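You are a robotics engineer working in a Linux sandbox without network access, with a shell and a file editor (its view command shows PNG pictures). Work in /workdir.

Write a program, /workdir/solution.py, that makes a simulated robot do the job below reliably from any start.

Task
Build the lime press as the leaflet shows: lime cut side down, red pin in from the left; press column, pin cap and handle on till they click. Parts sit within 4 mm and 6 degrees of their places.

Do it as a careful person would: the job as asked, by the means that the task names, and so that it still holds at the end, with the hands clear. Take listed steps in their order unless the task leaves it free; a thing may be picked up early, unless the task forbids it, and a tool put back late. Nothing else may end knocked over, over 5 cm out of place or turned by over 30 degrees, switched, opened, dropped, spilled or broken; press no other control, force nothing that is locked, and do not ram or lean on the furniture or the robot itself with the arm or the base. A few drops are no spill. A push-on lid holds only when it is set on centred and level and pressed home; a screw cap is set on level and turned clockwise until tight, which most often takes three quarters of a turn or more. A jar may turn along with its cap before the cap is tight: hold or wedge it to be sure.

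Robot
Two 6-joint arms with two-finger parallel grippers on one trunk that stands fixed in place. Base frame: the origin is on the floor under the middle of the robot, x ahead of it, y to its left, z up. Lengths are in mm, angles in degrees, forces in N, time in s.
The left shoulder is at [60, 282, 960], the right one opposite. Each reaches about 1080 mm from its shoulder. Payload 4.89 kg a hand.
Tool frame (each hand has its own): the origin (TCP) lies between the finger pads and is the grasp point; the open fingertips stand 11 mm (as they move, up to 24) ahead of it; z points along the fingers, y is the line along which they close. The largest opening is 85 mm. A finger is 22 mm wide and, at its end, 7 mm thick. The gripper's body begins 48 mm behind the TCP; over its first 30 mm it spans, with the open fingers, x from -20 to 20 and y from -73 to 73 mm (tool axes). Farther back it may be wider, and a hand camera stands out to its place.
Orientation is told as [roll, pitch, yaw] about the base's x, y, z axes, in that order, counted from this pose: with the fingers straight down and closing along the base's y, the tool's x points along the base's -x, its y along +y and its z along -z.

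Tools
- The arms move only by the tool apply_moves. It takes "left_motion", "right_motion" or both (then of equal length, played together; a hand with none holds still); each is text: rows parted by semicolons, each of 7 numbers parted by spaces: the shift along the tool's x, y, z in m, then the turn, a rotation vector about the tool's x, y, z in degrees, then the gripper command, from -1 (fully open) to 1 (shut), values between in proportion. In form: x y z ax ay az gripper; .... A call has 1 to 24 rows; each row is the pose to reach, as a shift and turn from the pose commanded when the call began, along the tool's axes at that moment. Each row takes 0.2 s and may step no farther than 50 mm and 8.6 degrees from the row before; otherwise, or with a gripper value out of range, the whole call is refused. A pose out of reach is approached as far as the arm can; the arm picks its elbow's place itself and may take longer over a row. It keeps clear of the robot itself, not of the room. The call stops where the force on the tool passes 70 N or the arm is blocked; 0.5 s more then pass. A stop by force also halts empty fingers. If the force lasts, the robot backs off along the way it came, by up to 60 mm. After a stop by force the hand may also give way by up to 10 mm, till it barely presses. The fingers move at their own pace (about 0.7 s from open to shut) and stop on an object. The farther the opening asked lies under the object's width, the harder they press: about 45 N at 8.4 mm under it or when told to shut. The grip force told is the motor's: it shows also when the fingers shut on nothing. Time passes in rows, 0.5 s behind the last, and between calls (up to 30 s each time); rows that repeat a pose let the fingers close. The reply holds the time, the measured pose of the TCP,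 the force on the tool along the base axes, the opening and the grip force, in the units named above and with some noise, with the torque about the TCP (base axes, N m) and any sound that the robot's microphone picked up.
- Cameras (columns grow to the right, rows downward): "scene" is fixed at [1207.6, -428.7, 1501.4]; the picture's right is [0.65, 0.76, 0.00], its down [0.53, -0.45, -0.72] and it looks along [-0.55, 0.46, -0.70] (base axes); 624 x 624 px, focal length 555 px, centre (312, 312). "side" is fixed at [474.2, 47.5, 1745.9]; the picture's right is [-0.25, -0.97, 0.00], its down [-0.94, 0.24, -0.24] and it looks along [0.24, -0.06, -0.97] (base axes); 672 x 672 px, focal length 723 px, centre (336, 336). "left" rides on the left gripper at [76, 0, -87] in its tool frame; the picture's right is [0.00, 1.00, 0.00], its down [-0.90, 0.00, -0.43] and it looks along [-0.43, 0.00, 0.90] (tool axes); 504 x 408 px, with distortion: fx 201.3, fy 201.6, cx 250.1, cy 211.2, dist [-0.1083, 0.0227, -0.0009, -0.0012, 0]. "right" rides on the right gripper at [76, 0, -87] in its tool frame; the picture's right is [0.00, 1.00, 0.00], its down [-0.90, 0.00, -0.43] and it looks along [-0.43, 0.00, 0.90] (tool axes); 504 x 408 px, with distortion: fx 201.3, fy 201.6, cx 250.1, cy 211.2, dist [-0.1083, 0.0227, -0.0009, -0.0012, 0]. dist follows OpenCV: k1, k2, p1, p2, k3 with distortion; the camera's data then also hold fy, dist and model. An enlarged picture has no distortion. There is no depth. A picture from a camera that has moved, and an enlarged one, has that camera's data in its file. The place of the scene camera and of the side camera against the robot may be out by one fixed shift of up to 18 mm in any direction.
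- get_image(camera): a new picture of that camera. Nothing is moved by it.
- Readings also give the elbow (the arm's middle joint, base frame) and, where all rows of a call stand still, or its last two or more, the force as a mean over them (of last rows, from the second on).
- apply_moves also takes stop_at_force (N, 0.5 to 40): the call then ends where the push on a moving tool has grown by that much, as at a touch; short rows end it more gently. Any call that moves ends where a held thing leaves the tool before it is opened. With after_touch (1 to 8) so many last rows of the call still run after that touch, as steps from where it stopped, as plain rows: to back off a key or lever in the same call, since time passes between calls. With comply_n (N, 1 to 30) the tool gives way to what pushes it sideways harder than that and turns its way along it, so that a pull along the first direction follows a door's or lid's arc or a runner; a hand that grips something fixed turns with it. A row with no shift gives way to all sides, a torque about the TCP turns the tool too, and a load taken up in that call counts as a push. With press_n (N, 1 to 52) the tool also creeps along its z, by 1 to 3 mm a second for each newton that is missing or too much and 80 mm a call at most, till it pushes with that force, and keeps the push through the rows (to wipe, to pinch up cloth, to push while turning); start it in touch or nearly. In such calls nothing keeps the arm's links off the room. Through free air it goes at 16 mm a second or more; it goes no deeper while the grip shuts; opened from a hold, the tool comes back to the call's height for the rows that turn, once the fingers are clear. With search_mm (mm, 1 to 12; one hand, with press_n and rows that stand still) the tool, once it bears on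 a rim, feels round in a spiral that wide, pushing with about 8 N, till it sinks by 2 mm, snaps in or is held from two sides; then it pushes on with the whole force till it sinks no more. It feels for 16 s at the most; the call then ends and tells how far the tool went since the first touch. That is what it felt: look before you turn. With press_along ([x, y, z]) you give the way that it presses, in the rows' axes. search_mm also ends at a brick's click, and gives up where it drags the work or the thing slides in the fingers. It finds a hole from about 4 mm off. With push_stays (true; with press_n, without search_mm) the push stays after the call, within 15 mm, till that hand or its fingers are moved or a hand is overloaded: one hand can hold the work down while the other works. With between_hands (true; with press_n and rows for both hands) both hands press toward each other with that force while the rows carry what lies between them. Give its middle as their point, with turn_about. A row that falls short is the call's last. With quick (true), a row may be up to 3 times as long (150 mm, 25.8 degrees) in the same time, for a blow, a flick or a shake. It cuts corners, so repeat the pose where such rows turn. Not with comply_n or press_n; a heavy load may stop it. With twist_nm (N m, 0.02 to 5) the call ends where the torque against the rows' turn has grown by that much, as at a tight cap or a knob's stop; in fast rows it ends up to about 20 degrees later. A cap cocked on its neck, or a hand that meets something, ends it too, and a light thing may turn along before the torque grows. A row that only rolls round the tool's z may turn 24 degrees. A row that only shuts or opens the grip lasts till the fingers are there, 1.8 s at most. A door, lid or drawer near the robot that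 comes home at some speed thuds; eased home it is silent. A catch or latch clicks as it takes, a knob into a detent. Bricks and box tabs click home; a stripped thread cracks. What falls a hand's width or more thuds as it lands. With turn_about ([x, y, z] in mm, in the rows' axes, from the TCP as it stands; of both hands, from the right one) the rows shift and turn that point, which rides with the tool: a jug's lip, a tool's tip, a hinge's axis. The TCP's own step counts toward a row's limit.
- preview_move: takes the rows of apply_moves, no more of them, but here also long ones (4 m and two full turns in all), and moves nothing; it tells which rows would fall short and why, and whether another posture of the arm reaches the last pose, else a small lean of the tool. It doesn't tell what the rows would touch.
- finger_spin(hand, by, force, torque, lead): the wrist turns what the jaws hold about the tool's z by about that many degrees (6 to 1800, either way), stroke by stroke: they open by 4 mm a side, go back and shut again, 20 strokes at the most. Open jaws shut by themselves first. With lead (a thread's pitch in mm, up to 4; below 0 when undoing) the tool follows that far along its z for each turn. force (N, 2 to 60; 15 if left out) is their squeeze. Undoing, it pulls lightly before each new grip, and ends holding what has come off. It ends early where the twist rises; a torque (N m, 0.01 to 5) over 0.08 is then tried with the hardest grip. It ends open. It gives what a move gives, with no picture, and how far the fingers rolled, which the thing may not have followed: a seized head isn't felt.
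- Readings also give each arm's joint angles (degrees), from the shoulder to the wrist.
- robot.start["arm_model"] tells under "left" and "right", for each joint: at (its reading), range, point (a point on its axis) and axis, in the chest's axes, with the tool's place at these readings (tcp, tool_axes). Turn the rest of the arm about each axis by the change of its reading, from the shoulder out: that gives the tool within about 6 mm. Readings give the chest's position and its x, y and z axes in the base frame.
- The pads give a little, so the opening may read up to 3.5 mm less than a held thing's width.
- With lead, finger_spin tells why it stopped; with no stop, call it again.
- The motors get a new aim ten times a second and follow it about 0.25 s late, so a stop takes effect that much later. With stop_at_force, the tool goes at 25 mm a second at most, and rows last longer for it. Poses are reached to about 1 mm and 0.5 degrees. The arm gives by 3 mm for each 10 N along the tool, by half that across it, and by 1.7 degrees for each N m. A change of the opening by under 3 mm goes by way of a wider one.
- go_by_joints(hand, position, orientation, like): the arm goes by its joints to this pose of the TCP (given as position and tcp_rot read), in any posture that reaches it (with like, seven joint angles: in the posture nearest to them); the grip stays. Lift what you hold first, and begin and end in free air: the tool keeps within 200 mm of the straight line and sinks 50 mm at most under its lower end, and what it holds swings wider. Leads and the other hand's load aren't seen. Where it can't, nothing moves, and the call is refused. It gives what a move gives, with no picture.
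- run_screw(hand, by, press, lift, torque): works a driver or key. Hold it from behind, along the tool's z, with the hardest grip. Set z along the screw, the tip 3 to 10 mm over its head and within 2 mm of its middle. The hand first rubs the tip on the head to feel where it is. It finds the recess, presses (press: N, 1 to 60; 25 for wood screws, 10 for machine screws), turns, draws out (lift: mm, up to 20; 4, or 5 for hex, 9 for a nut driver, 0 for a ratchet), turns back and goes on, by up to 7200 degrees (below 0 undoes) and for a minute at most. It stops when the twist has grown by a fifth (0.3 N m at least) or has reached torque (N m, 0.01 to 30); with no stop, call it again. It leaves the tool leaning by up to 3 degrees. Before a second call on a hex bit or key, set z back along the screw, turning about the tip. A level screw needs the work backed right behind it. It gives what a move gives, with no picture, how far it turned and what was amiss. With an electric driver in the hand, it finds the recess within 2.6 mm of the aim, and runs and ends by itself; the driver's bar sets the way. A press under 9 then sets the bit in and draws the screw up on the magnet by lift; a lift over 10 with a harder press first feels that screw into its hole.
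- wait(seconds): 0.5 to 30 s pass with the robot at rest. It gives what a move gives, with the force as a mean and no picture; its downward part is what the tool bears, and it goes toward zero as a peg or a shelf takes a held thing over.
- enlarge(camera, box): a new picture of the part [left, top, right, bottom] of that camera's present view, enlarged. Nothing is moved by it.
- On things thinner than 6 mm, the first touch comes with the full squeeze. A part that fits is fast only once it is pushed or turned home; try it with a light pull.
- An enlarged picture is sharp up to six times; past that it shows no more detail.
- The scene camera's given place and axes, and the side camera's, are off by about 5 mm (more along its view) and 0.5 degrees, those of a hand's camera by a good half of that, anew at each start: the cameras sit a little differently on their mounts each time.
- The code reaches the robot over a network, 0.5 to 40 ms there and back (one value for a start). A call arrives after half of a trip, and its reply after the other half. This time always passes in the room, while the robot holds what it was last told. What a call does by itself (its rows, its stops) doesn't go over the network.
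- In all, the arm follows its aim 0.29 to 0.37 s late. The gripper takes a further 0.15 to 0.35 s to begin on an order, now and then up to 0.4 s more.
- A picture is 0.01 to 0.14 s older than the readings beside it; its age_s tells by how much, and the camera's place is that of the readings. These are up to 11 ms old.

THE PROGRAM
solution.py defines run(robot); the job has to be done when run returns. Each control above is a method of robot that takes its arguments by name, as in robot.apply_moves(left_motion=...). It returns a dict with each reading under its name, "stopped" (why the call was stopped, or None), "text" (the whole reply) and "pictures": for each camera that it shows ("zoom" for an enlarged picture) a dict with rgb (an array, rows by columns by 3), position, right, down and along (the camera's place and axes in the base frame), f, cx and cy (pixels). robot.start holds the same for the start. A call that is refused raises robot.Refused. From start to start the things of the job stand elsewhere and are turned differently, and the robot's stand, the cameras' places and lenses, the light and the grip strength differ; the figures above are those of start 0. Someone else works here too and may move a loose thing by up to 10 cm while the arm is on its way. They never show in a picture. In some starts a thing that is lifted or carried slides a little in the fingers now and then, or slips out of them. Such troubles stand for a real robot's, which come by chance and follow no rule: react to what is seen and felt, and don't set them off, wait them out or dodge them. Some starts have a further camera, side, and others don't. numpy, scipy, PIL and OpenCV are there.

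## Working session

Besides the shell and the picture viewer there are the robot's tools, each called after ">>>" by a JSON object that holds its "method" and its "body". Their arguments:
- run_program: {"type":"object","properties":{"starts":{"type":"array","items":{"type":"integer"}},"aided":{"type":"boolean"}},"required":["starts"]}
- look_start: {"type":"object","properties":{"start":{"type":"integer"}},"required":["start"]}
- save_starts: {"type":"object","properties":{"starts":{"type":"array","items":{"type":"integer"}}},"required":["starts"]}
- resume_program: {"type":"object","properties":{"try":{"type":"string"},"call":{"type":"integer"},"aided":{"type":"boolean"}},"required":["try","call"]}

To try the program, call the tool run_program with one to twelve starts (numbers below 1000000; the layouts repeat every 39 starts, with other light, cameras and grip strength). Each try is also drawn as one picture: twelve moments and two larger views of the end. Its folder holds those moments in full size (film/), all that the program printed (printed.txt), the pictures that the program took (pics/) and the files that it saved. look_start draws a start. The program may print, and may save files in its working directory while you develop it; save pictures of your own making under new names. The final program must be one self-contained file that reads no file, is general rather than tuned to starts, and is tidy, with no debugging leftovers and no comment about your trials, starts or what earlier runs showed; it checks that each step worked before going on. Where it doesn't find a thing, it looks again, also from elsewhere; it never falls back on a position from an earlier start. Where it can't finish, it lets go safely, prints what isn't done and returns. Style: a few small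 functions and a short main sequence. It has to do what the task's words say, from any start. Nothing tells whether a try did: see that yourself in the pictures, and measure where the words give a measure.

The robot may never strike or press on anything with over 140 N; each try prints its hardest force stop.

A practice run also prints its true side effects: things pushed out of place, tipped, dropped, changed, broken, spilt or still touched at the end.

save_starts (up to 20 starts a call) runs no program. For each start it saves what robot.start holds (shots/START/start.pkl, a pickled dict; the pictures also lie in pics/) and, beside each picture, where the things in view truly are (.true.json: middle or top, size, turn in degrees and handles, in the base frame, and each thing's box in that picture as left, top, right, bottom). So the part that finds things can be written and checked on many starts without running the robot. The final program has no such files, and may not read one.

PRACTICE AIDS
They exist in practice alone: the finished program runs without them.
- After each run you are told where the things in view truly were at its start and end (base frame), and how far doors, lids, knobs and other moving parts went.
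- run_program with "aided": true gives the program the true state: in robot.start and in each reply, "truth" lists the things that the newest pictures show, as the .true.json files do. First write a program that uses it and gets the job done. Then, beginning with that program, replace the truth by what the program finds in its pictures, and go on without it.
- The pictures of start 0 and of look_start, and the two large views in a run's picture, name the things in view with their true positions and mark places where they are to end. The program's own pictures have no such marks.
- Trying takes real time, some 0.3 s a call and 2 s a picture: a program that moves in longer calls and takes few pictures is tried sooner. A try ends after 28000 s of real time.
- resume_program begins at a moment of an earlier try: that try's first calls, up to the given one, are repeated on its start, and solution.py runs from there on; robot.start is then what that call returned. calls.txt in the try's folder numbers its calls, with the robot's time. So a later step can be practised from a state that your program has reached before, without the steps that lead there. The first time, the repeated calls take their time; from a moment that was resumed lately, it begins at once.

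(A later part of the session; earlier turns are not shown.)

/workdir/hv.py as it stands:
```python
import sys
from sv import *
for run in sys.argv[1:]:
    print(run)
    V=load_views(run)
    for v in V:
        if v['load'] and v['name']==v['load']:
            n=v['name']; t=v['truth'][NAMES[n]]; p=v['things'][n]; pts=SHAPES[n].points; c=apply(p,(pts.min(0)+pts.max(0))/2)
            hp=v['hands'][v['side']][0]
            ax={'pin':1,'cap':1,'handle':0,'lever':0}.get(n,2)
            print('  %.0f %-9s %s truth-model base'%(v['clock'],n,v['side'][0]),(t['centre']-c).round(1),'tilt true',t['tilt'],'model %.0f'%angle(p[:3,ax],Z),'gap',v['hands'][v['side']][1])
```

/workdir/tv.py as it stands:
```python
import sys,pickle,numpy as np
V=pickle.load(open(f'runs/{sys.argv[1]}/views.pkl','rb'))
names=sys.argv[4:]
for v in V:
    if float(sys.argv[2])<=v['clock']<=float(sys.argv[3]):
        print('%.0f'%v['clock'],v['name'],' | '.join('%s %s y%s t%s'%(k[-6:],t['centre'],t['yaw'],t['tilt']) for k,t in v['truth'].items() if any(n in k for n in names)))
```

```bash
cd /workdir && cut -c1-210 runs/032_start0/log.txt | grep -v "find \|^.\{9\}vs truth" 
```

```text
  16      vs truth base [-0.3 -1.8 -1. ] 0 tilt 0
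  16      vs truth leaflet [ 9.   0.9 -1.3] 0 tilt 0
  59 calibrated {'left': array([ 1.7,  0.1,  1.7,  0. ,  0. , -0.1]), 'right': array([ 1.6, -2.2,  9.4,  0.4, -0.2,  0.3])} [np.float64(0.49), np.float64(0.58), np.float64(0.63), np.float64(0.62), np.float64(0.
  59      vs truth base [-0.1  0.2 -0.3] 0 tilt 0
  59      vs truth leaflet [ 5.2  2.8 -0.6] 0 tilt 0
  59      vs truth left tray [-1.2 -1.2 -0.3] 0 tilt 0
  59      vs truth right tray [-0.6  0.2 -1.6] 0 tilt 0
  59      vs truth bracket [ 0.6 -0.4 -2.1] 0 tilt 0
  59      vs truth lever [-9.   1.5 -2.8] -1 tilt 90
  59      vs truth lime [0.3 0.4 2.2]  tilt 0
  59      vs truth funnel [-0.6 -0.   0.7]  tilt 0
  59      vs truth pin [ 1.2 -0.4 -1.3] 0 tilt 90
  59      vs truth handle [ 0.9 -0.5 -2.1] 1 tilt 90
  59      vs truth beaker [ 0.4 -0.3  0.4]  tilt 0
  59      vs truth strainer [-1.5  0.3  0.4]  tilt 0
  59      vs truth column [ 0.6 -0.6  0.5] 0 tilt 0
  59      vs truth cap [ 0.5 -1.1 -2.4] -4 tilt 90
  59 wall -583.7938287730134
  59 plan column left 2.0 tilt 10
  87   seen column [-0.3  0.8 -0.8 -0.1  0.1 -0.1] [0.53 0.48]
  87      vs truth column [ 0.1 -1.3 -0.3] 0 tilt 0
  87 plan column left 2.0 tilt 10
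  94    at l [ 0.3  0.4  0.4 -0.   0.1  0. ] F [0.3, -0.1, -0.4] gap 43.0   #49
  96    shut l F [0.7, 0.4, -0.3] gap 29.7   #50
 101   seen base [ 0.7 -0.8 -0.3  0.   0.   0.2] [0.72 0.76]
 101      vs truth base [ 0.4 -0.7 -0.6] 0 tilt 0
 103   held column [ 0.6 -1.1 -0.3 -0.1 -0.   0. ] [ 0.8 -1.  -0.5 -0.2 -0.2 -0.2] [0.50 0.50]
 108    feel l [ 0.5  0.1  0.6  0.2 -0.1 -0.1] F [0.7, 0.0, -1.2] gap 29.7 stopped in row 5 (left hand): the force on the tool changed   #60
 110    press 8 l [ 0.1 -0.2 -0.5  0.1 -0.2 -0.2] F [-4.4, 3.2, 2.6] gap 29.7  ['heard: snap'] #61
 116 plan beaker right 2.0 tilt 20
 126   seen beaker [-1.7  0.3 -0.3  0.1 -0.1 -0. ] [0.55 0.65]
 126      vs truth beaker [-1.4 -0.   0.1]  tilt 0
 126 plan beaker right 2.0 tilt 20
 133    at r [-0.5 -0.  -0.2  0.1  0.1  0.1] F [0.2, 0.3, 0.0] gap 62.5   #72
 135    shut r F [-0.6, 0.1, 0.3] gap 49.5   #73
 142   seen base [-0.9  1.4 -0.  -0.  -0.  -0.6] [0.52 0.35]
 142      vs truth base [-0.2 -0.2 -0.7] -1 tilt 0
 144   held beaker [ 0.1  0.6  0.2  0.  -0.  -0. ] [ 0.   0.5  0.3  0.2 -0.1 -0.1] [0.64 0.64]
 147    feel r [-0.3 -0.1  0.4  0.1 -0.2  0.2] F [-0.2, -0.2, 3.6] gap 49.5   #82
 155   seen beaker [-0.5 -0.2  0.5 -0.   0.4  0. ] [0.42 0.62]
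 155      vs truth beaker [-1.1  0.8  0.6]  tilt 0
 155 plan bracket left 6.4 tilt 30
 164   seen bracket [ 0.2  0.2  0.6 -0.1  0.5 -0.1] [0.60 0.58]
 164      vs truth bracket [ 0.3 -0.8 -1.1] 0 tilt 0
 164 plan bracket left 6.4 tilt 30
 170    at l [-1.5 -0.8 -0.1  0.2 -0.2 -0.2] F [0.5, 0.4, 1.2] gap 51.8   #97
 172    shut l F [0.1, 0.2, 0.3] gap 39.4   #98
 181   seen column [-0.2  0.1 -0.2 -0.  -0.  -0.1] [0.43 0.41]
 181      vs truth column [ 0.3 -1.2 -0.2] 0 tilt 0
 183   held bracket [ 1.4 -0.9  0.4  0.3 -0.  -0.2] [ 0.3 -0.6  1.4  0.1 -0.4 -0.9] [0.59 0.59]
 189    feel l [ 0.3  0.1 46.8 -0.2  0.1  0.2] F [0.6, 0.2, -0.7] gap 39.4 stopped in row 9 (left hand): the force on the tool changed   #108
 193    press 8 l [ 0.3  0.2 19.3 -0.2 -0.2  0.2] F [3.9, -1.0, -0.2] gap 39.4   #109
add part: the bracket did not go home
 204   seen column [-0.1 -0.2 -0.7 -0.   0.   0. ] [0.46 0.54]
 204      vs truth column [ 0.2 -1.4 -0.9] 0 tilt 0
 206   held bracket [-0.   0.2  0.1  0.2 -0.1 -0. ] [ 0.   0.3 -0.   0.3 -0.4 -0. ] [0.62 0.63]
 215    feel l [ 0.4 -0.2  1.  -0.1  0.  -0.2] F [0.1, -0.9, 0.7] gap 38.8 stopped in row 19 (left hand): the force on the tool changed  #123
 224   seen bracket [ 0.1 -0.   0.7  0.5 -0.8  0.1] [0.60 0.64]
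 224      vs truth bracket [ 0.2 -1.1 -1.2] 0 tilt 1
 224 plan funnel left 1.1 tilt 10
 233   seen funnel [ 1.1 -0.4 -1.4  0.5  0.3  0. ] [0.72 0.72]
 233      vs truth funnel [ 0.4 -0.9 -0.7]  tilt 0
 233 plan funnel left 1.2 tilt 10
 241    at l [ 1.4  1.1  0.2  0.1 -0.1 -0.2] F [0.0, 0.7, 0.0] gap 71.8   #137
 243    shut l F [0.0, 0.2, 1.0] gap 58.8   #138
 249   seen bracket [ 0.6  0.3  0.1 -0.  -0.   0.1] [0.55 0.55]
 249      vs truth bracket [ 0.7 -1.  -1.2] 0 tilt 1
 251   held funnel [-0.4 -1.  -0.1  0.1 -0.  -0. ] [-0.2 -0.9 -0.6  0.   0.2 -0. ] [0.75 0.75]
 256    feel l [ 0.8  0.3  8.6  0.1 -0.1  0. ] F [-1.4, 1.3, 0.2] gap 58.8 stopped in row 4 (left hand): the force on the tool changed   #148
 258    press 8 l [ 0.7  0.1 -0.5  0.1 -0.3  0. ] F [-3.0, 1.7, 10.0] gap 58.8   #149
 266   seen funnel [ 0.6  0.1  0.  -0.2 -0.3  0. ] [0.75 0.75]
 266      vs truth funnel [ 0.7 -0.9 -0.9]  tilt 1
 266 plan strainer right 0.6 tilt 10
 276   seen strainer [ 1.  -0.  -0.6  0.5 -0.3  0. ] [0.54 0.51]
 276      vs truth strainer [-0.7 -0.2 -0.2]  tilt 0
 276 plan strainer right 0.6 tilt 10
 284    at r [-0.1  0.4 -0.4  0.1 -0.2 -0.2] F [-0.2, -0.1, -0.3] gap 64.0   #164
 286    shut r F [0.4, -0.6, 3.0] gap 51.5   #165
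 292   seen funnel [-1.   0.8  0.3 -0.  -0.  -0. ] [0.74 0.69]
 292      vs truth funnel [-0.1  0.1 -0.6]  tilt 1
 294   held strainer [-0.5 -0.1 -0.   0.  -0.  -0. ] [-0.1 -0.  -0.5  0.3  0.2 -0.1] [0.68 0.68]
 298    feel r [ 0.3  0.7  0.2  0.2 -0.2 -0. ] F [-1.2, -1.2, 3.0] gap 51.5   #174
 306   seen strainer [ 0.   0.7  0.4  0.3 -0.4  0. ] [0.58 0.61]
 306      vs truth strainer [-0.3 -0.3  0.6]  tilt 1
 306 plan lime left 0.0 tilt 0
 318   seen lime [ 0.5 -1.2 -1.3  0.4 -0.1  0. ] [0.65 0.67]
 318      vs truth lime [ 0.1 -0.9  0.9]  tilt 0
 318 plan lime left 0.0 tilt 0
 327    at l [-0.7 -0.2  0.4  0.  -0.1 -0.3] F [-0.8, -0.3, -0.3] gap 54.9   #189
 328    shut l F [0.5, 0.2, 1.0] gap 39.5   #190
 333   seen strainer [ 0.7 -0.8 -0.3 -0.  -0.  -0. ] [0.74 0.66]
 333      vs truth strainer [ 0.2 -1.2  0.3]  tilt 1
 335   held lime [ 0.  -0.9  0.1  0.   0.  -0. ] [ 0.  -0.5  0.1 -0.   0.   0. ] [0.67 0.67]
 342    feel l [-0.  -0.8  0.4  0.   0.1  0. ] F [0.8, 0.4, 0.0] gap 39.5 stopped in row 3 (left hand): the force on the tool changed   #203
 350   seen lime [-0.6 -0.4  1.1 -0.1 -0.1  0. ] [0.74 0.75]
 350      vs truth lime [ 0.  -0.5  1.8]  tilt 1
 350 plan lever right 0.7 tilt 10
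 359   seen lever [ 8.3 -1.1  2.2 -0.8 -1.4 -0.5] [0.45 0.29]
 359      vs truth lever [-0.6  0.8 -2.1] -1 tilt 90
 359 plan lever right 0.8 tilt 11
 365    at r [-0.1  0.1  0.1 -0.2  0.1 -0.1] F [0.5, 0.6, -1.0] gap 24.7   #218
 367    shut r F [-0.4, 0.1, 0.8] gap 11.9   #219
 371   seen column [-0.7  1.1  0.5 -0.  -0.  -0.3] [0.52 0.45]
 371      vs truth column [-0.3 -0.2 -0.4] 0 tilt 0
 373   held lever [ 0.4  0.3 -0.  -0.1  0.   0.1] [ 0.4  0.1  0.4 -0.3 -3.4  0.2] [0.42 0.45]
 377    feel r [ 0.3 -0.6 21.2  0.1  0.  -0.3] F [-0.8, 0.2, 0.3] gap 11.9 stopped in row 4 (right hand): the force on the tool changed  #228
 380    press 8 r [ 0.2 -0.2 20.9 -0.  -0.9 -0.3] F [0.7, -0.9, 6.5] gap 11.9   #229
 383    ! stopped in row 5 (right hand): it sank and bears again, or is held from two sides; the commanded pose is now the measured one #230
 383    search r [-1.2  0.5 -0.9  0.6  4.3 -0.2] F [-1.0, 1.3, 1.6] gap 11.9 stopped in row 5 (right hand): it sank and bears again, or i ['the right tool went since the first touch: [0.9, 0.4, -18.1]'] #230
 392   seen lever [ 0.   0.1 -0.4 -0.7 -1.2 -0.5] [0.42 0.46]
 392      vs truth lever [ 0.4  0.6 -0.2] 0 tilt 91
 392 plan pin left 7.2 tilt 28
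 401   seen pin [-1.2 -1.7  0.4  0.6  0.  -0. ] [0.72 0.72]
 401      vs truth pin [-0.  -2.1 -1.1] 0 tilt 90
 401 plan pin left 6.7 tilt 27
 407    at l [-0.1  0.5 -1.  -0.2 -0.  -0.1] F [-0.4, 0.2, -0.7] gap 34.8   #245
 409    shut l F [0.6, 0.4, 0.2] gap 21.5   #246
 414   seen column [ 0.6 -1.7 -0.3  0.   0.   0.2] [0.51 0.55]
 414      vs truth column [ 0.  -2.  -0.7] 0 tilt 0
 416   held pin [ 0.  -0.4  0.1  0.   0.   0. ] [ 0.  -0.2  0.   0.1  0.1  0.2] [0.74 0.74]
 424    feel l [-0.2  0.2 -0.   0.1 -0.  -0.1] F [0.8, 0.8, 0.2] gap 21.5 stopped in row 12 (left hand): the force on the tool changed  #257
 431   seen pin [-0.1  0.2 -0.5 -0.1  0.   0.1] [0.68 0.68]
 431      vs truth pin [ 0.2 -2.  -0.6] 92 tilt 90
 431 plan cap right 6.4 tilt 28
 440   seen cap [-1.1  1.6  1.8 -0.7  0.   0.6] [0.46 0.64]
 440      vs truth cap [-0.4  0.5 -0.5] 0 tilt 90
 440 plan cap right 4.7 tilt 27
 447    at r [ 0.2 -0.6  0.1 -0.2  0.2 -0.2] F [-0.7, 0.2, 0.5] gap 34.9   #272
 448    shut r F [-0.1, 0.9, 0.1] gap 21.5   #273
 454   seen column [-0.8  1.8  0.4 -0.   0.  -0.2] [0.45 0.45]
 454      vs truth column [-0.4 -0.  -0.3] 0 tilt 0
 456   held cap [ 0.5  0.5 -0.1  0.  -0.   0. ] [ 0.2  0.3  0.1  0.1 -0.3  0.2] [0.66 0.66]
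 464    touching l [-13.5   0.    7.7   0.1  -0.3  -0.1] F [0.1, 0.4, 0.1] gap 0.0 stopped in row 5 (left hand): the force on the tool changed   #283
 466    feel r [ 0.  -0.6 -0.3 -0.  -0.1 -0.1] F [-0.2, -2.0, -0.4] gap 21.5 stopped in row 5 (right hand): the force on the tool changed  #284
 469    press 8 r [ 0.3 -0.8 -0.1 -0.2 -0.1 -0.2] F [-2.0, -6.2, 0.0] gap 21.5   #286
 473    press 14 r [ 0.7 -0.2 -0.4 -0.6 -0.  -0.2] F [-6.3, -14.5, -0.6] gap 21.5  ['heard: snap'] #288
 486 plan handle right 0.1 tilt 0
 496   seen handle [-0.4 -0.2  1.4  0.  -0.4 -1.2] [0.47 0.47]
 496      vs truth handle [ 0.4  0.  -1. ] 0 tilt 90
 496 plan handle right 0.1 tilt 0
 503    at r [-0.4  0.8 -0.1  0.2 -0.  -0.2] F [-0.4, 0.3, 0.6] gap 37.5   #304
 505    shut r F [-0.5, -0.8, 0.8] gap 23.7   #305
 511   seen lever [-0.6 -0.5  0.1  0.  -0.2  0.2] [0.41 0.35]
 511      vs truth lever [-0.3  0.  -0.3] -1 tilt 91
 513   held handle [ 0.   0.2 -0.  -0.   0.   0.1] [ 0.1  0.2 -0.2 -0.   0.4  0.2] [0.48 0.49]
 522    feel r [ 1.4  0.2 -0.4  0.1  0.3 -0.2] F [-0.4, 0.2, 0.7] gap 23.7  ['heard: snap'] #318
The press is built.
clock 537 cpu 89
```

```bash
cd /workdir && for s in 38 2 8; do echo == $s; awk '/plan lime/{p=1} p' runs/032_start$s/log.txt | cut -c1-200 | head -42; done; echo == 21; awk '/plan col/{p=1} p' runs/032_start21/log.txt | cut -c1-200 | head -50
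```

```text
== 38
 362 plan lime right 0.0 tilt 0
 370   seen lime [ 0.7 -0.1  0.6 -0.2 -0.1 -0. ] [0.73 0.73]
 370      vs truth lime [-0.6 -0.   3.1]  tilt 0
 370 plan lime right 0.0 tilt 0
 380    at r [-0.4  0.2  0.3 -0.2  0.2 -0. ] F [-0.2, 0.5, 0.6] gap 54.9   #229
 382    shut r F [-0.6, 0.1, -1.1] gap 39.4   #230
 386    ! stopped in row 7 (right hand): the held thing left the tool; the commanded pose is now the measured one #232
add part: the right hand did not arrive (stopped in row 7 (right hand): the held thing left the tool; the commanded pose is now the measured one)
 406 find lime []
 425 find lime []
 445 find lime []
add part: the lime is nowhere to be seen
 468 find lime []
 487 find lime []
 506 find lime []
add part: the lime is nowhere to be seen
 527 find lime []
 547 find lime []
 566 find lime []
add part: the lime is nowhere to be seen
 587 find lime []
 606 find lime []
 625 find lime []
add part: the lime is nowhere to be seen
Stopped: too many attempts. Not done: lime, lever, pin, cap, handle
clock 635 cpu 115
== 2
 368 plan lime right 0.5 tilt 10
 374   seen lime [ 1.1 -0.9 -0.9 -0.  -0.  -0. ] [0.74 0.69]
 374      vs truth lime [-0.4 -0.1  2.2]  tilt 0
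 374 plan lime right 0.5 tilt 10
 380    at r [-1.1 -0.2 -0.4  0.1 -0.1 -0. ] F [-0.4, -0.3, -0.2] gap 55.2   #239
 383    ! stopped in row 2 (right hand): the held thing left the tool; the commanded pose is now the measured one #240
 383    shut r F [0.2, 0.6, -0.1] gap 37.6 stopped in row 2 (right hand): the held thing left the tool;  #240
add part: the fingers missed the lime
 388 plan lime right 0.5 tilt 10
 393   seen lime [ 0.3 -0.3 -1.2 -0.1  0.1 -0. ] [0.68 0.62]
 393      vs truth lime [-0.  -0.3  1. ]  tilt 0
 393 plan lime right 0.5 tilt 10
 400    at r [ 0.1 -0.7 -0.2 -0.  -0.2 -0. ] F [0.4, 0.7, 1.1] gap 54.8   #251
 402    ! stopped in row 2 (right hand): the held thing left the tool; the commanded pose is now the measured one #252
 402    shut r F [0.6, 0.0, 0.2] gap 37.7 stopped in row 2 (right hand): the held thing left the tool;  #252
add part: the fingers missed the lime
 407 plan lime right 0.5 tilt 10
 412   seen lime [ 0.2 -1.2 -1.1 -0.2  0.2 -0. ] [0.53 0.60]
 412      vs truth lime [ 0.5 -0.3 -0.1]  tilt 0
 412 plan lime right 0.5 tilt 10
 419    at r [-0.1 -0.3 -0.3 -0.1  0.  -0.1] F [0.6, 0.4, 0.8] gap 55.3   #263
 420    shut r F [-0.4, -0.1, 0.1] gap 37.8   #264
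add part: the fingers missed the lime
 425 plan lime right 0.5 tilt 10
 430   seen lime [-0.3 -0.8  0.2 -0.1  0.2 -0. ] [0.53 0.61]
 430      vs truth lime [ 0.5 -0.1  0.1]  tilt 0
 430 plan lime right 0.5 tilt 11
 437    at r [ 0.2 -0.3 -0.1 -0.1 -0.2 -0.1] F [0.9, 0.2, -0.6] gap 55.2   #275
 439    shut r F [-0.2, 0.6, -0.4] gap 37.5   #276
add part: the fingers missed the lime
 444 plan lime right 0.5 tilt 11
 448   seen lime [ 0.1 -1.3 -0.2 -0.3  0.2 -0. ] [0.54 0.59]
 448      vs truth lime [ 1.  -0.2 -0.1]  tilt 0
 448 plan lime right 0.5 tilt 11
 456    at r [ 1.6 -0.2 -0.3 -0.   0.2 -0. ] F [0.8, -0.6, -0.1] gap 55.3   #287
 457    shut r F [0.9, 0.0, 1.3] gap 37.6   #288
add part: the fingers missed the lime
Stopped: too many attempts. Not done: lime, lever, pin, cap, handle
clock 468 cpu 89
== 8
 286 plan lime right 0.7 tilt 0
 293   seen lime [-0.9 -1.1  0.6  0.1 -0.   0. ] [0.65 0.74]
 293      vs truth lime [0.2 0.2 1.4]  tilt 0
 293 plan lime right 0.7 tilt 0
 302    at r [-0.2 -0.6  0.4  0.1  0.  -0.1] F [-0.3, 0.7, -0.4] gap 55.0   #182
 304    shut r F [-1.5, 0.5, 0.4] gap 39.7   #183
 307    ! stopped in row 6 (right hand): the held thing left the tool; the commanded pose is now the measured one #185
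add part: the right hand did not arrive (stopped in row 6 (right hand): the held thing left the tool; the commanded pose is now the measured one)
 328 find lime [(0.13, 0.3)]
 346 find lime [(0.26, 0.39)]
 346      vs truth lime [  2.1   2.3 -13.4]  tilt 40
 346 plan lime right 1.0 tilt 0
 356   seen lime [10.4 -5.4  2.7  0.1  0.1  0. ] [0.32 0.05]
 375 find lime [(0.23, 0.33)]
 375      vs truth lime [  6.    4.7 -12.3]  tilt 40
 375 plan lime right 1.0 tilt 0
 385   seen lime [ 9.9 -1.8  1.3  0.1  0.1 -0. ] [0.77 0.05]
 404 find lime [(0.12, 0.3)]
 423 find lime [(0.25, 0.39)]
 423      vs truth lime [  1.9   2.7 -12.9]  tilt 40
 423 plan lime right 1.0 tilt 0
 433   seen lime [10.9 -6.   2.   0.1  0.1 -0. ] [0.45 0.07]
 452 find lime [(0.23, 0.33)]
 452      vs truth lime [  5.9   4.9 -12.2]  tilt 40
 452 plan lime right 1.0 tilt 0
 461   seen lime [ 9.7 -1.9  1.4  0.1  0.1  0. ] [0.80 0.08]
 480 find lime [(0.11, 0.31)]
 499 find lime [(0.24, 0.39)]
 499      vs truth lime [  1.8   3.6 -12.8]  tilt 40
 499 plan lime right 1.0 tilt 0
 508   seen lime [ 7.2  8.7  1.2 -0.   0.  -0. ] [0.05 0.24]
add part: the lime could not be made out from close by
 530 find lime [(0.23, 0.33)]
 530      vs truth lime [  6.1   5.  -12.1]  tilt 40
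 530 plan lime right 1.0 tilt 0
 539   seen lime [10.  -1.6  1.3  0.1  0.1 -0. ] [0.76 0.08]
 558 find lime [(0.1, 0.3)]
 577 find lime [(0.24, 0.4)]
 577      vs truth lime [  7.8   3.4 -12.2]  tilt 40
 577 plan lime right 1.0 tilt 0
 586   seen lime [10.2  0.9  1.7  0.2  0.1 -0. ] [0.49 0.05]
 605 find lime [(0.23, 0.33)]
== 21
  59 plan column left 1.6 tilt 10
  84   seen column [-0.7  0.2 -0.  -0.1  0.1  2.4] [0.45 0.49]
  84      vs truth column [-0.9 -0.2  0.6] 0 tilt 0
  84 plan column left 1.6 tilt 10
  92    at l [-0.3 -0.7 -0.2 -0.   0.  -0.1] F [0.6, -0.5, -0.8] gap 42.8   #49
  94    shut l F [0.3, 0.1, 0.1] gap 30.1   #50
  99   seen base [-0.1 -1.1 -0.4 -0.   0.   0.1] [0.64 0.61]
  99      vs truth base [-0.1 -0.2 -0.2] 0 tilt 0
 101   held column [ 0.6 -0.9 -0.  -0.  -0.   0. ] [ 0.4 -0.1  3.2 -0.2 24.1 -0.4] [0.24 0.22]
add part: the column is not seen in the hand
 106    ! heard: pop #60
 107   seen base [-0.1 -0.  -0.1 -0.   0.   0. ] [0.61 0.55]
 107      vs truth base [-0.3 -0.2 -0.3] 0 tilt 0
 110   held column [ 0.  -1.  -0.1 -0.1  0.   0. ] [ 1.9 -0.5 14.3 -0.4  8.2 -0.2] [0.20 0.27]
add part: the left hand did not arrive (out of reach)
 115    ! heard: pop #68
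 121 plan column left 1.6 tilt 10
 126   seen column [  5.8   1.3  -0.9   0.4   0.4 -89.3] [0.17 0.12]
 145 find column [(0.18, 0.61), (0.09, 0.2)]
 145      vs truth column [-4.3  4.3 -6.5] -1 tilt 13
 145 plan column left 1.5 tilt 10
 151   seen column [ -9.    4.5  -0.8  -0.1   0.7 -88.9] [0.13 0.12]
 171 find column [(0.2, 0.71), (0.08, 0.25)]
 171      vs truth column [-1.5  8.3 -7.7] 8 tilt 13
 171 plan column left 1.5 tilt 10
 179   seen column [ 3.6 -3.8  0.3 -0.5 -0.1 69.9] [0.09 0.13]
 197 find column [(0.14, 0.63), (0.13, 0.37)]
 197      vs truth column [-7.3  8.3 -5.2] -3 tilt 13
 197 plan column left 1.6 tilt 10
 205   seen column [ 2.3 -2.1  1.3 -0.4 -0.7  0.7] [0.11 0.15]
add part: the left hand did not arrive (out of reach)
add part: the left hand did not arrive (out of reach)
 253 find column [(0.14, 0.63), (0.12, 0.38)]
 253      vs truth column [-7.5  8.5 -5.1] -2 tilt 13
 253 plan column left 1.6 tilt 10
 261   seen column [  4.3  -6.3  -1.1  -0.5   0.7 -90.5] [0.12 0.14]
 280 find column [(0.18, 0.59), (0.09, 0.2)]
 280      vs truth column [-5.6  5.8 -6.4] -3 tilt 13
 280 plan column left 1.6 tilt 10
 287   seen column [ 0.3 -1.6  1.1 -0.1 -1.   0.9] [0.09 0.14]
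 306 find column [(0.2, 0.71), (0.06, 0.23)]
 306      vs truth column [-4.9 11.4 -5.9] 10 tilt 13
 306 plan column left 1.5 tilt 10
 314   seen column [  4.6  -6.2   0.5   0.   -0.2 -10.2] [0.19 0.09]
 334 find column [(0.14, 0.63), (0.12, 0.4)]
 334      vs truth column [-7.2  8.2 -5.2] -2 tilt 13
 334 plan column left 1.6 tilt 10
 342   seen column [  4.1  -6.6  -0.6  -0.4   0.6 -89.7] [0.13 0.13]
 361 find column [(0.15, 0.58), (0.09, 0.22)]
 361      vs truth column [-5.2  4.5 -6.9] -3 tilt 13
```

View /workdir/runs/032_start0/film.png

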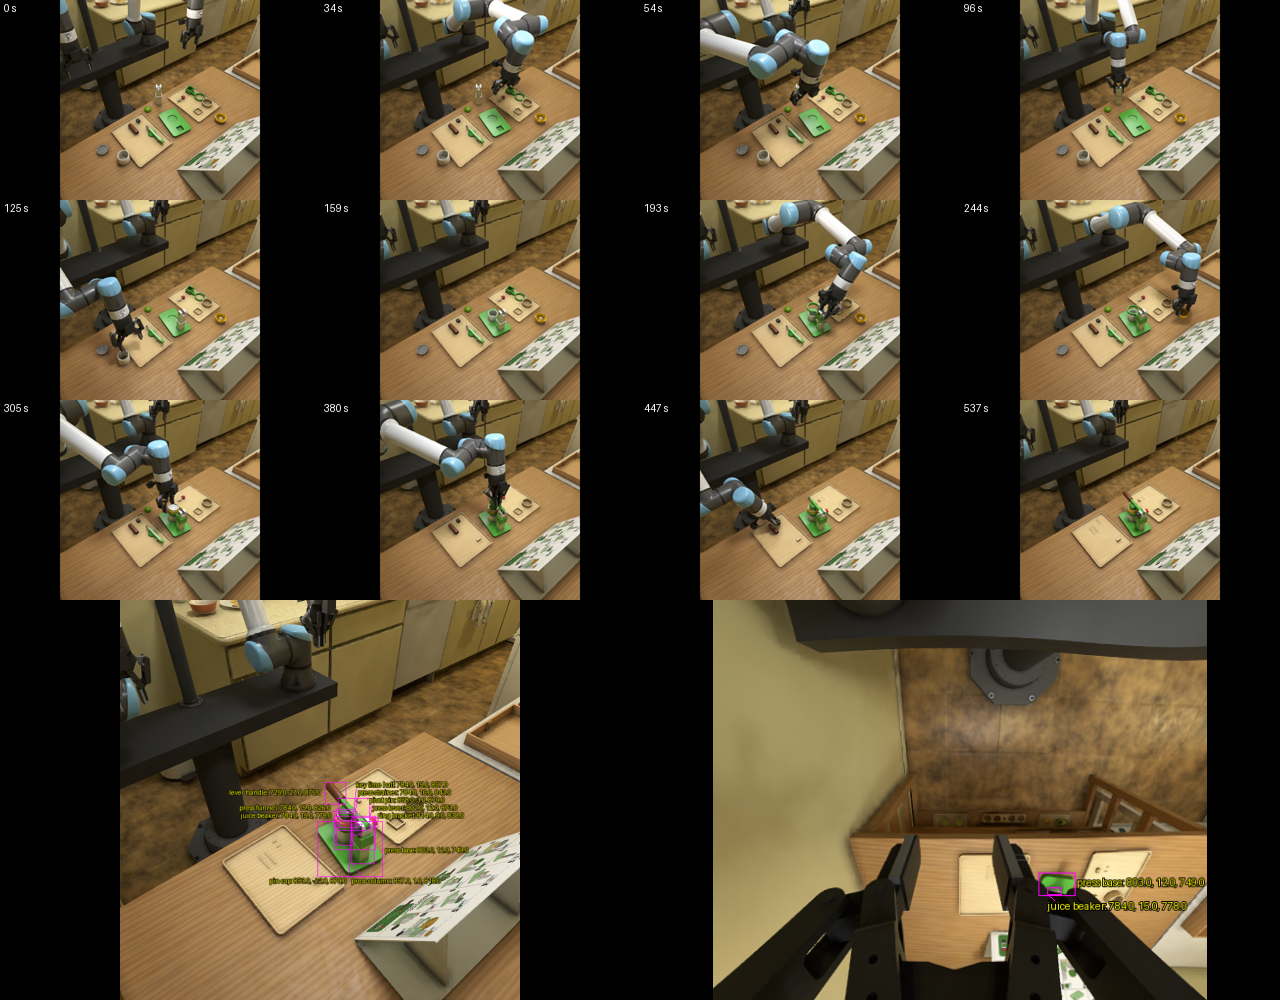

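```bash
cd /workdir && python3 sv.py 032_start21 80 112 4 && python3 tv.py 032_start21 80 125 column base; grep -n "out of reach" -B12 runs/032_start38/log.txt | cut -c1-200 | head -60
```

```text
8 (648, 1600, 3)
83 column s base [753.0, 25.0, 749.0] y-92.0 t0 | column [594.0, 81.0, 812.0] y41.0 t0
84 column s base [753.0, 25.0, 749.0] y-92.0 t0 | column [594.0, 81.0, 812.0] y41.0 t0
97 base s base [753.0, 25.0, 749.0] y-92.0 t0 | column [808.0, 76.0, 854.0] y88.0 t0
99 base s base [753.0, 25.0, 749.0] y-92.0 t0 | column [807.0, -27.0, 852.0] y88.0 t0
101 column s base [753.0, 25.0, 749.0] y-92.0 t0 | column [808.0, 23.0, 818.0] y88.0 t0
106 base s base [753.0, 25.0, 749.0] y-92.0 t0 | column [811.0, 74.0, 830.0] y88.0 t0
107 base s base [753.0, 25.0, 749.0] y-92.0 t0 | column [807.0, -25.0, 830.0] y88.0 t0
110 column s base [753.0, 25.0, 749.0] y-92.0 t0 | column [808.0, 23.0, 818.0] y88.0 t0
124 column s base [581.0, 95.0, 749.0] y-138.0 t0 | column [609.0, 66.0, 821.0] y42.0 t13
40-  98   held column [ 0.9  1.2  0.1  0.1 -0.   0.1] [ 0.5  1.1  0.5  0.2 -0.   0.3] [0.54 0.50]
41- 106    feel l [-0.3 -0.2 10.1  0.1  0.1 -0.2] F [0.0, 0.2, -2.4] gap 29.8 stopped in row 3 (left hand): the force on the tool changed   #63
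42- 108    press 8 l [-0.5  0.1  0.2 -0.1  0.  -0.2] F [-4.2, 4.3, 4.8] gap 29.8  ['heard: snap'] #64
43- 114 plan beaker right 2.0 tilt 20
44- 123   seen beaker [ 0.6  0.4 -1.7 -0.1 -0.2  0. ] [0.68 0.60]
45- 123      vs truth beaker [-0.6  0.4  1.3]  tilt 0
46- 123 plan beaker right 2.0 tilt 20
47- 132    at r [ 0.   0.  -0.  -0.1  0.2 -0.1] F [0.9, -0.8, -0.4] gap 62.0   #75
48- 134    shut r F [0.2, 0.5, 0.0] gap 49.2   #76
49- 140   seen base [-1.1 -1.7  1.  -0.   0.   0.2] [0.63 0.52]
50- 140      vs truth base [-0.8 -0.7  1. ] -1 tilt 0
51- 142   held beaker [-1.6 -0.1 -0.1 -0.   0.1  0. ] [-1.1 -0.1 -4.  -0.1  3.4  0. ] [0.16 0.25]
52:add part: the right hand did not arrive (out of reach)
53:add part: the right hand did not arrive (out of reach)
```

View /workdir/v/sv.png

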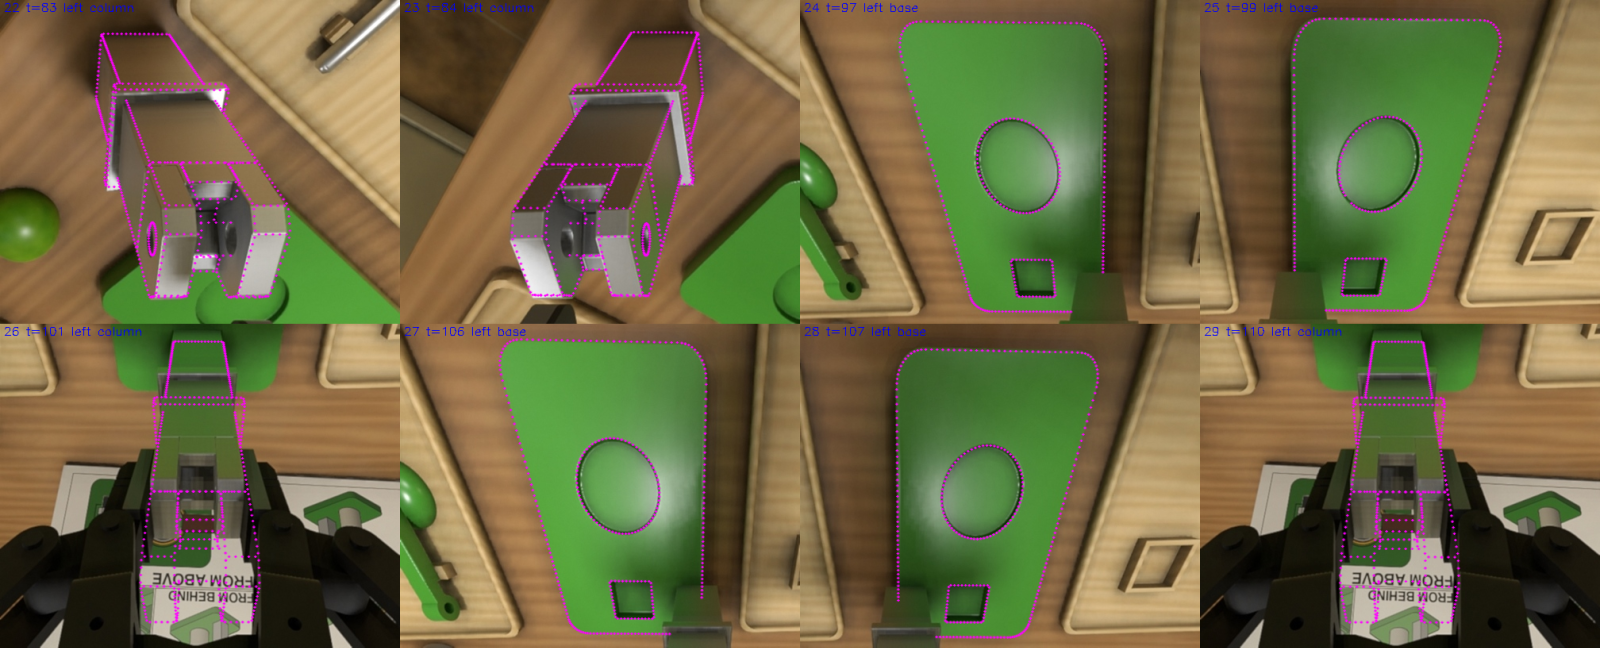

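```bash
cd /workdir && python3 tv.py 032_start38 120 175 beaker; python3 tv.py 032_start38 360 410 lime | head -5; python3 hv.py 032_start38 032_start8 032_start2 032_start32 032_start0 2>&1 | cut -c1-170 | head -120; awk '/held beaker/{p=1} p' runs/032_start38/log.txt | cut -c1-200 | head -24
```

```text
122 beaker beaker [668.0, -355.0, 766.0] y-107.0 t0
123 beaker beaker [668.0, -355.0, 766.0] y-107.0 t0
138 base beaker [658.0, -22.0, 904.0] y-66.0 t2
140 base beaker [615.0, 69.0, 791.0] y-66.0 t2
142 beaker beaker [637.0, 23.0, 778.0] y-65.0 t0
165 beaker beaker [667.0, -356.0, 766.0] y-105.0 t0
166 beaker beaker [667.0, -356.0, 766.0] y-105.0 t0
171 None beaker [667.0, -356.0, 766.0] y-105.0 t0
171 None beaker [667.0, -356.0, 766.0] y-105.0 t0
171 None beaker [667.0, -356.0, 766.0] y-105.0 t0
171 None beaker [667.0, -356.0, 766.0] y-105.0 t0
174 None beaker [667.0, -356.0, 766.0] y-105.0 t0
174 None beaker [667.0, -356.0, 766.0] y-105.0 t0
174 None beaker [667.0, -356.0, 766.0] y-105.0 t0
174 None beaker [667.0, -356.0, 766.0] y-105.0 t0
360 strainer e half [461.0, -136.0, 751.0] y76.0 t0 | eaflet [947.0, -90.0, 873.0] y-103.0 t0
362 strainer e half [461.0, -136.0, 751.0] y76.0 t0 | eaflet [947.0, -90.0, 873.0] y-103.0 t0
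368 lime e half [461.0, -136.0, 751.0] y76.0 t0 | eaflet [947.0, -90.0, 873.0] y-103.0 t0
370 lime e half [461.0, -136.0, 751.0] y76.0 t0 | eaflet [947.0, -90.0, 873.0] y-103.0 t0
392 None e half [627.0, -56.0, 751.0] y-27.0 t180 | eaflet [947.0, -90.0, 873.0] y-103.0 t0
032_start38
  98 column    l truth-model base [-1.2  0.1 -0.5] tilt true 0 model 0 gap 30.2
  142 beaker    r truth-model base [  0.4   0.5 -22.8] tilt true 0 model 0 gap 48.8
  212 beaker    r truth-model base [ 0.5  0.4 -1.6] tilt true 1 model 0 gap 49.7
  250 bracket   l truth-model base [-0.1  0.2 -0.3] tilt true 0 model 0 gap 39.1
  303 funnel    l truth-model base [ 0.1 -0.1  0.1] tilt true 0 model 1 gap 59.0
  345 strainer  r truth-model base [ 0.2  0.1 -1.7] tilt true 0 model 1 gap 51.3
032_start8
  97 column    r truth-model base [-0.4  0.2  0.6] tilt true 0 model 0 gap 29.9
  133 beaker    r truth-model base [-2.3 -1.2 -0.3] tilt true 0 model 0 gap 49.4
  169 bracket   l truth-model base [ 1.1 -0.5  0.1] tilt true 0 model 0 gap 38.8
  192 bracket   l truth-model base [ 1.6  0.5 -0.4] tilt true 1 model 0 gap 38.8
  231 funnel    l truth-model base [ 1.  -1.  -0.3] tilt true 1 model 0 gap 59.0
  274 strainer  r truth-model base [-1.1 -0.3 -0.1] tilt true 1 model 1 gap 50.8
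032_start2
  158 column    l truth-model base [ 0.5 -0.2  0.2] tilt true 0 model 0 gap 30.0
  197 beaker    r truth-model base [-0.8  0.1 -0.6] tilt true 0 model 0 gap 49.8
  237 bracket   l truth-model base [-0.8  0.3  0.4] tilt true 0 model 0 gap 39.5
  260 bracket   l truth-model base [-0.3  0.4  0. ] tilt true 1 model 1 gap 39.0
  312 funnel    l truth-model base [-0.9 -0.1 -0. ] tilt true 0 model 1 gap 58.0
  355 strainer  r truth-model base [-0.8 -0.5  0.1] tilt true 1 model 1 gap 50.3
032_start32
  113 column    l truth-model base [ 0.1  0.8 -0.9] tilt true 0 model 0 gap 30.7
  198 beaker    r truth-model base [-0.8  0.2  0.1] tilt true 1 model 1 gap 48.8
  234 bracket   l truth-model base [ 0.4 -0.6 -0.5] tilt true 1 model 1 gap 38.9
  279 funnel    l truth-model base [ 0.6 -0.6 -1.3] tilt true 5 model 1 gap 58.1
  318 strainer  r truth-model base [ 0.2  0.6 -0.5] tilt true 1 model 1 gap 50.7
  359 lime      r truth-model base [ 0.7  0.7 -2.2] tilt true 3 model 2 gap 38.9
  394 lever     r truth-model base [-0.7  0.3  1.9] tilt true 89 model 90 gap 12.0
  430 pin       l truth-model base [-0.6 -0.5 -0.1] tilt true 89 model 90 gap 21.8
  471 cap       r truth-model base [-0.3  0.5  0.5] tilt true 90 model 90 gap 21.4
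  529 handle    r truth-model base [-1.6  0.7 -0.7] tilt true 92 model 89 gap 23.5
032_start0
  103 column    l truth-model base [-1.4  0.5  1. ] tilt true 0 model 0 gap 29.7
  144 beaker    r truth-model base [ 0.7  0.4 -0.4] tilt true 0 model 0 gap 49.5
  183 bracket   l truth-model base [ 0.2 -1.1  0.5] tilt true 0 model 0 gap 39.4
  206 bracket   l truth-model base [-0.4  0.7  0.6] tilt true 0 model 0 gap 38.8
  251 funnel    l truth-model base [-0.6 -0.1  1.3] tilt true 1 model 1 gap 58.8
  294 strainer  r truth-model base [ 1.6 -0.2 -0.1] tilt true 1 model 1 gap 51.5
  335 lime      l truth-model base [-0.6  0.6 -1.2] tilt true 1 model 2 gap 39.5
  373 lever     r truth-model base [ 0.1 -0.2  1.8] tilt true 88 model 90 gap 11.9
  416 pin       l truth-model base [-0.6  1.9  0.7] tilt true 90 model 90 gap 21.5
  456 cap       r truth-model base [-0.5 -0.3  1. ] tilt true 91 model 90 gap 21.5
  513 handle    r truth-model base [-0.6  0.4  0.6] tilt true 91 model 89 gap 23.7
 142   held beaker [-1.6 -0.1 -0.1 -0.   0.1  0. ] [-1.1 -0.1 -4.  -0.1  3.4  0. ] [0.16 0.25]
add part: the right hand did not arrive (out of reach)
add part: the right hand did not arrive (out of reach)
 160 plan beaker right 1.7 tilt 10
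 166   seen beaker [-5.6  2.3 -3.7 -0.2 -0.9 -0. ] [0.07 0.19]
 185 find beaker [(0.48, 0.72)]
 185      vs truth beaker [-0.9 -0.   3.9]  tilt 0
 185 plan beaker right 1.7 tilt 10
 193   seen beaker [ 0.3  0.4 -1.9 -0.  -0.5  0. ] [0.50 0.54]
 193      vs truth beaker [-0.7  0.3  2. ]  tilt 0
 193 plan beaker right 1.7 tilt 11
 201    at r [ 0.5 -0.3 -0.1  0.3  0.   0.2] F [0.1, 0.2, 0.1] gap 62.5   #124
 203    shut r F [0.3, 0.5, 0.1] gap 49.7   #125
 210   seen base [ 0.6  0.3 -0.2 -0.   0.   0. ] [0.62 0.61]
 210      vs truth base [-0.2 -0.4  0.8] -1 tilt 0
 212   held beaker [-0.1  0.1  0.3  0.   0.1 -0. ] [-0.2  0.1  0.5  0.1  0.3 -0. ] [0.63 0.67]
 217    feel r [ 0.7 -0.5  4.5 -0.2  0.1 -0. ] F [-0.1, -0.6, 0.0] gap 49.7 stopped in row 3 (right hand): the force on the tool changed  #135
 219    press 8 r [ 0.5  0.1  0.5  0.1 -0.  -0.1] F [-3.7, 0.7, 8.0] gap 49.7   #136
 227   seen beaker [ 0.3 -0.3  0.3 -0.  -0.1  0. ] [0.57 0.58]
 227      vs truth beaker [-0.8  0.2  1.8]  tilt 0
 227 plan bracket left 0.7 tilt 0
 235   seen bracket [ 0.5  0.2  0.3 -0.2 -0.1 -0.3] [0.41 0.41]
 235      vs truth bracket [-0.1  1.  -0. ] 0 tilt 0
 235 plan bracket left 0.7 tilt 0
```

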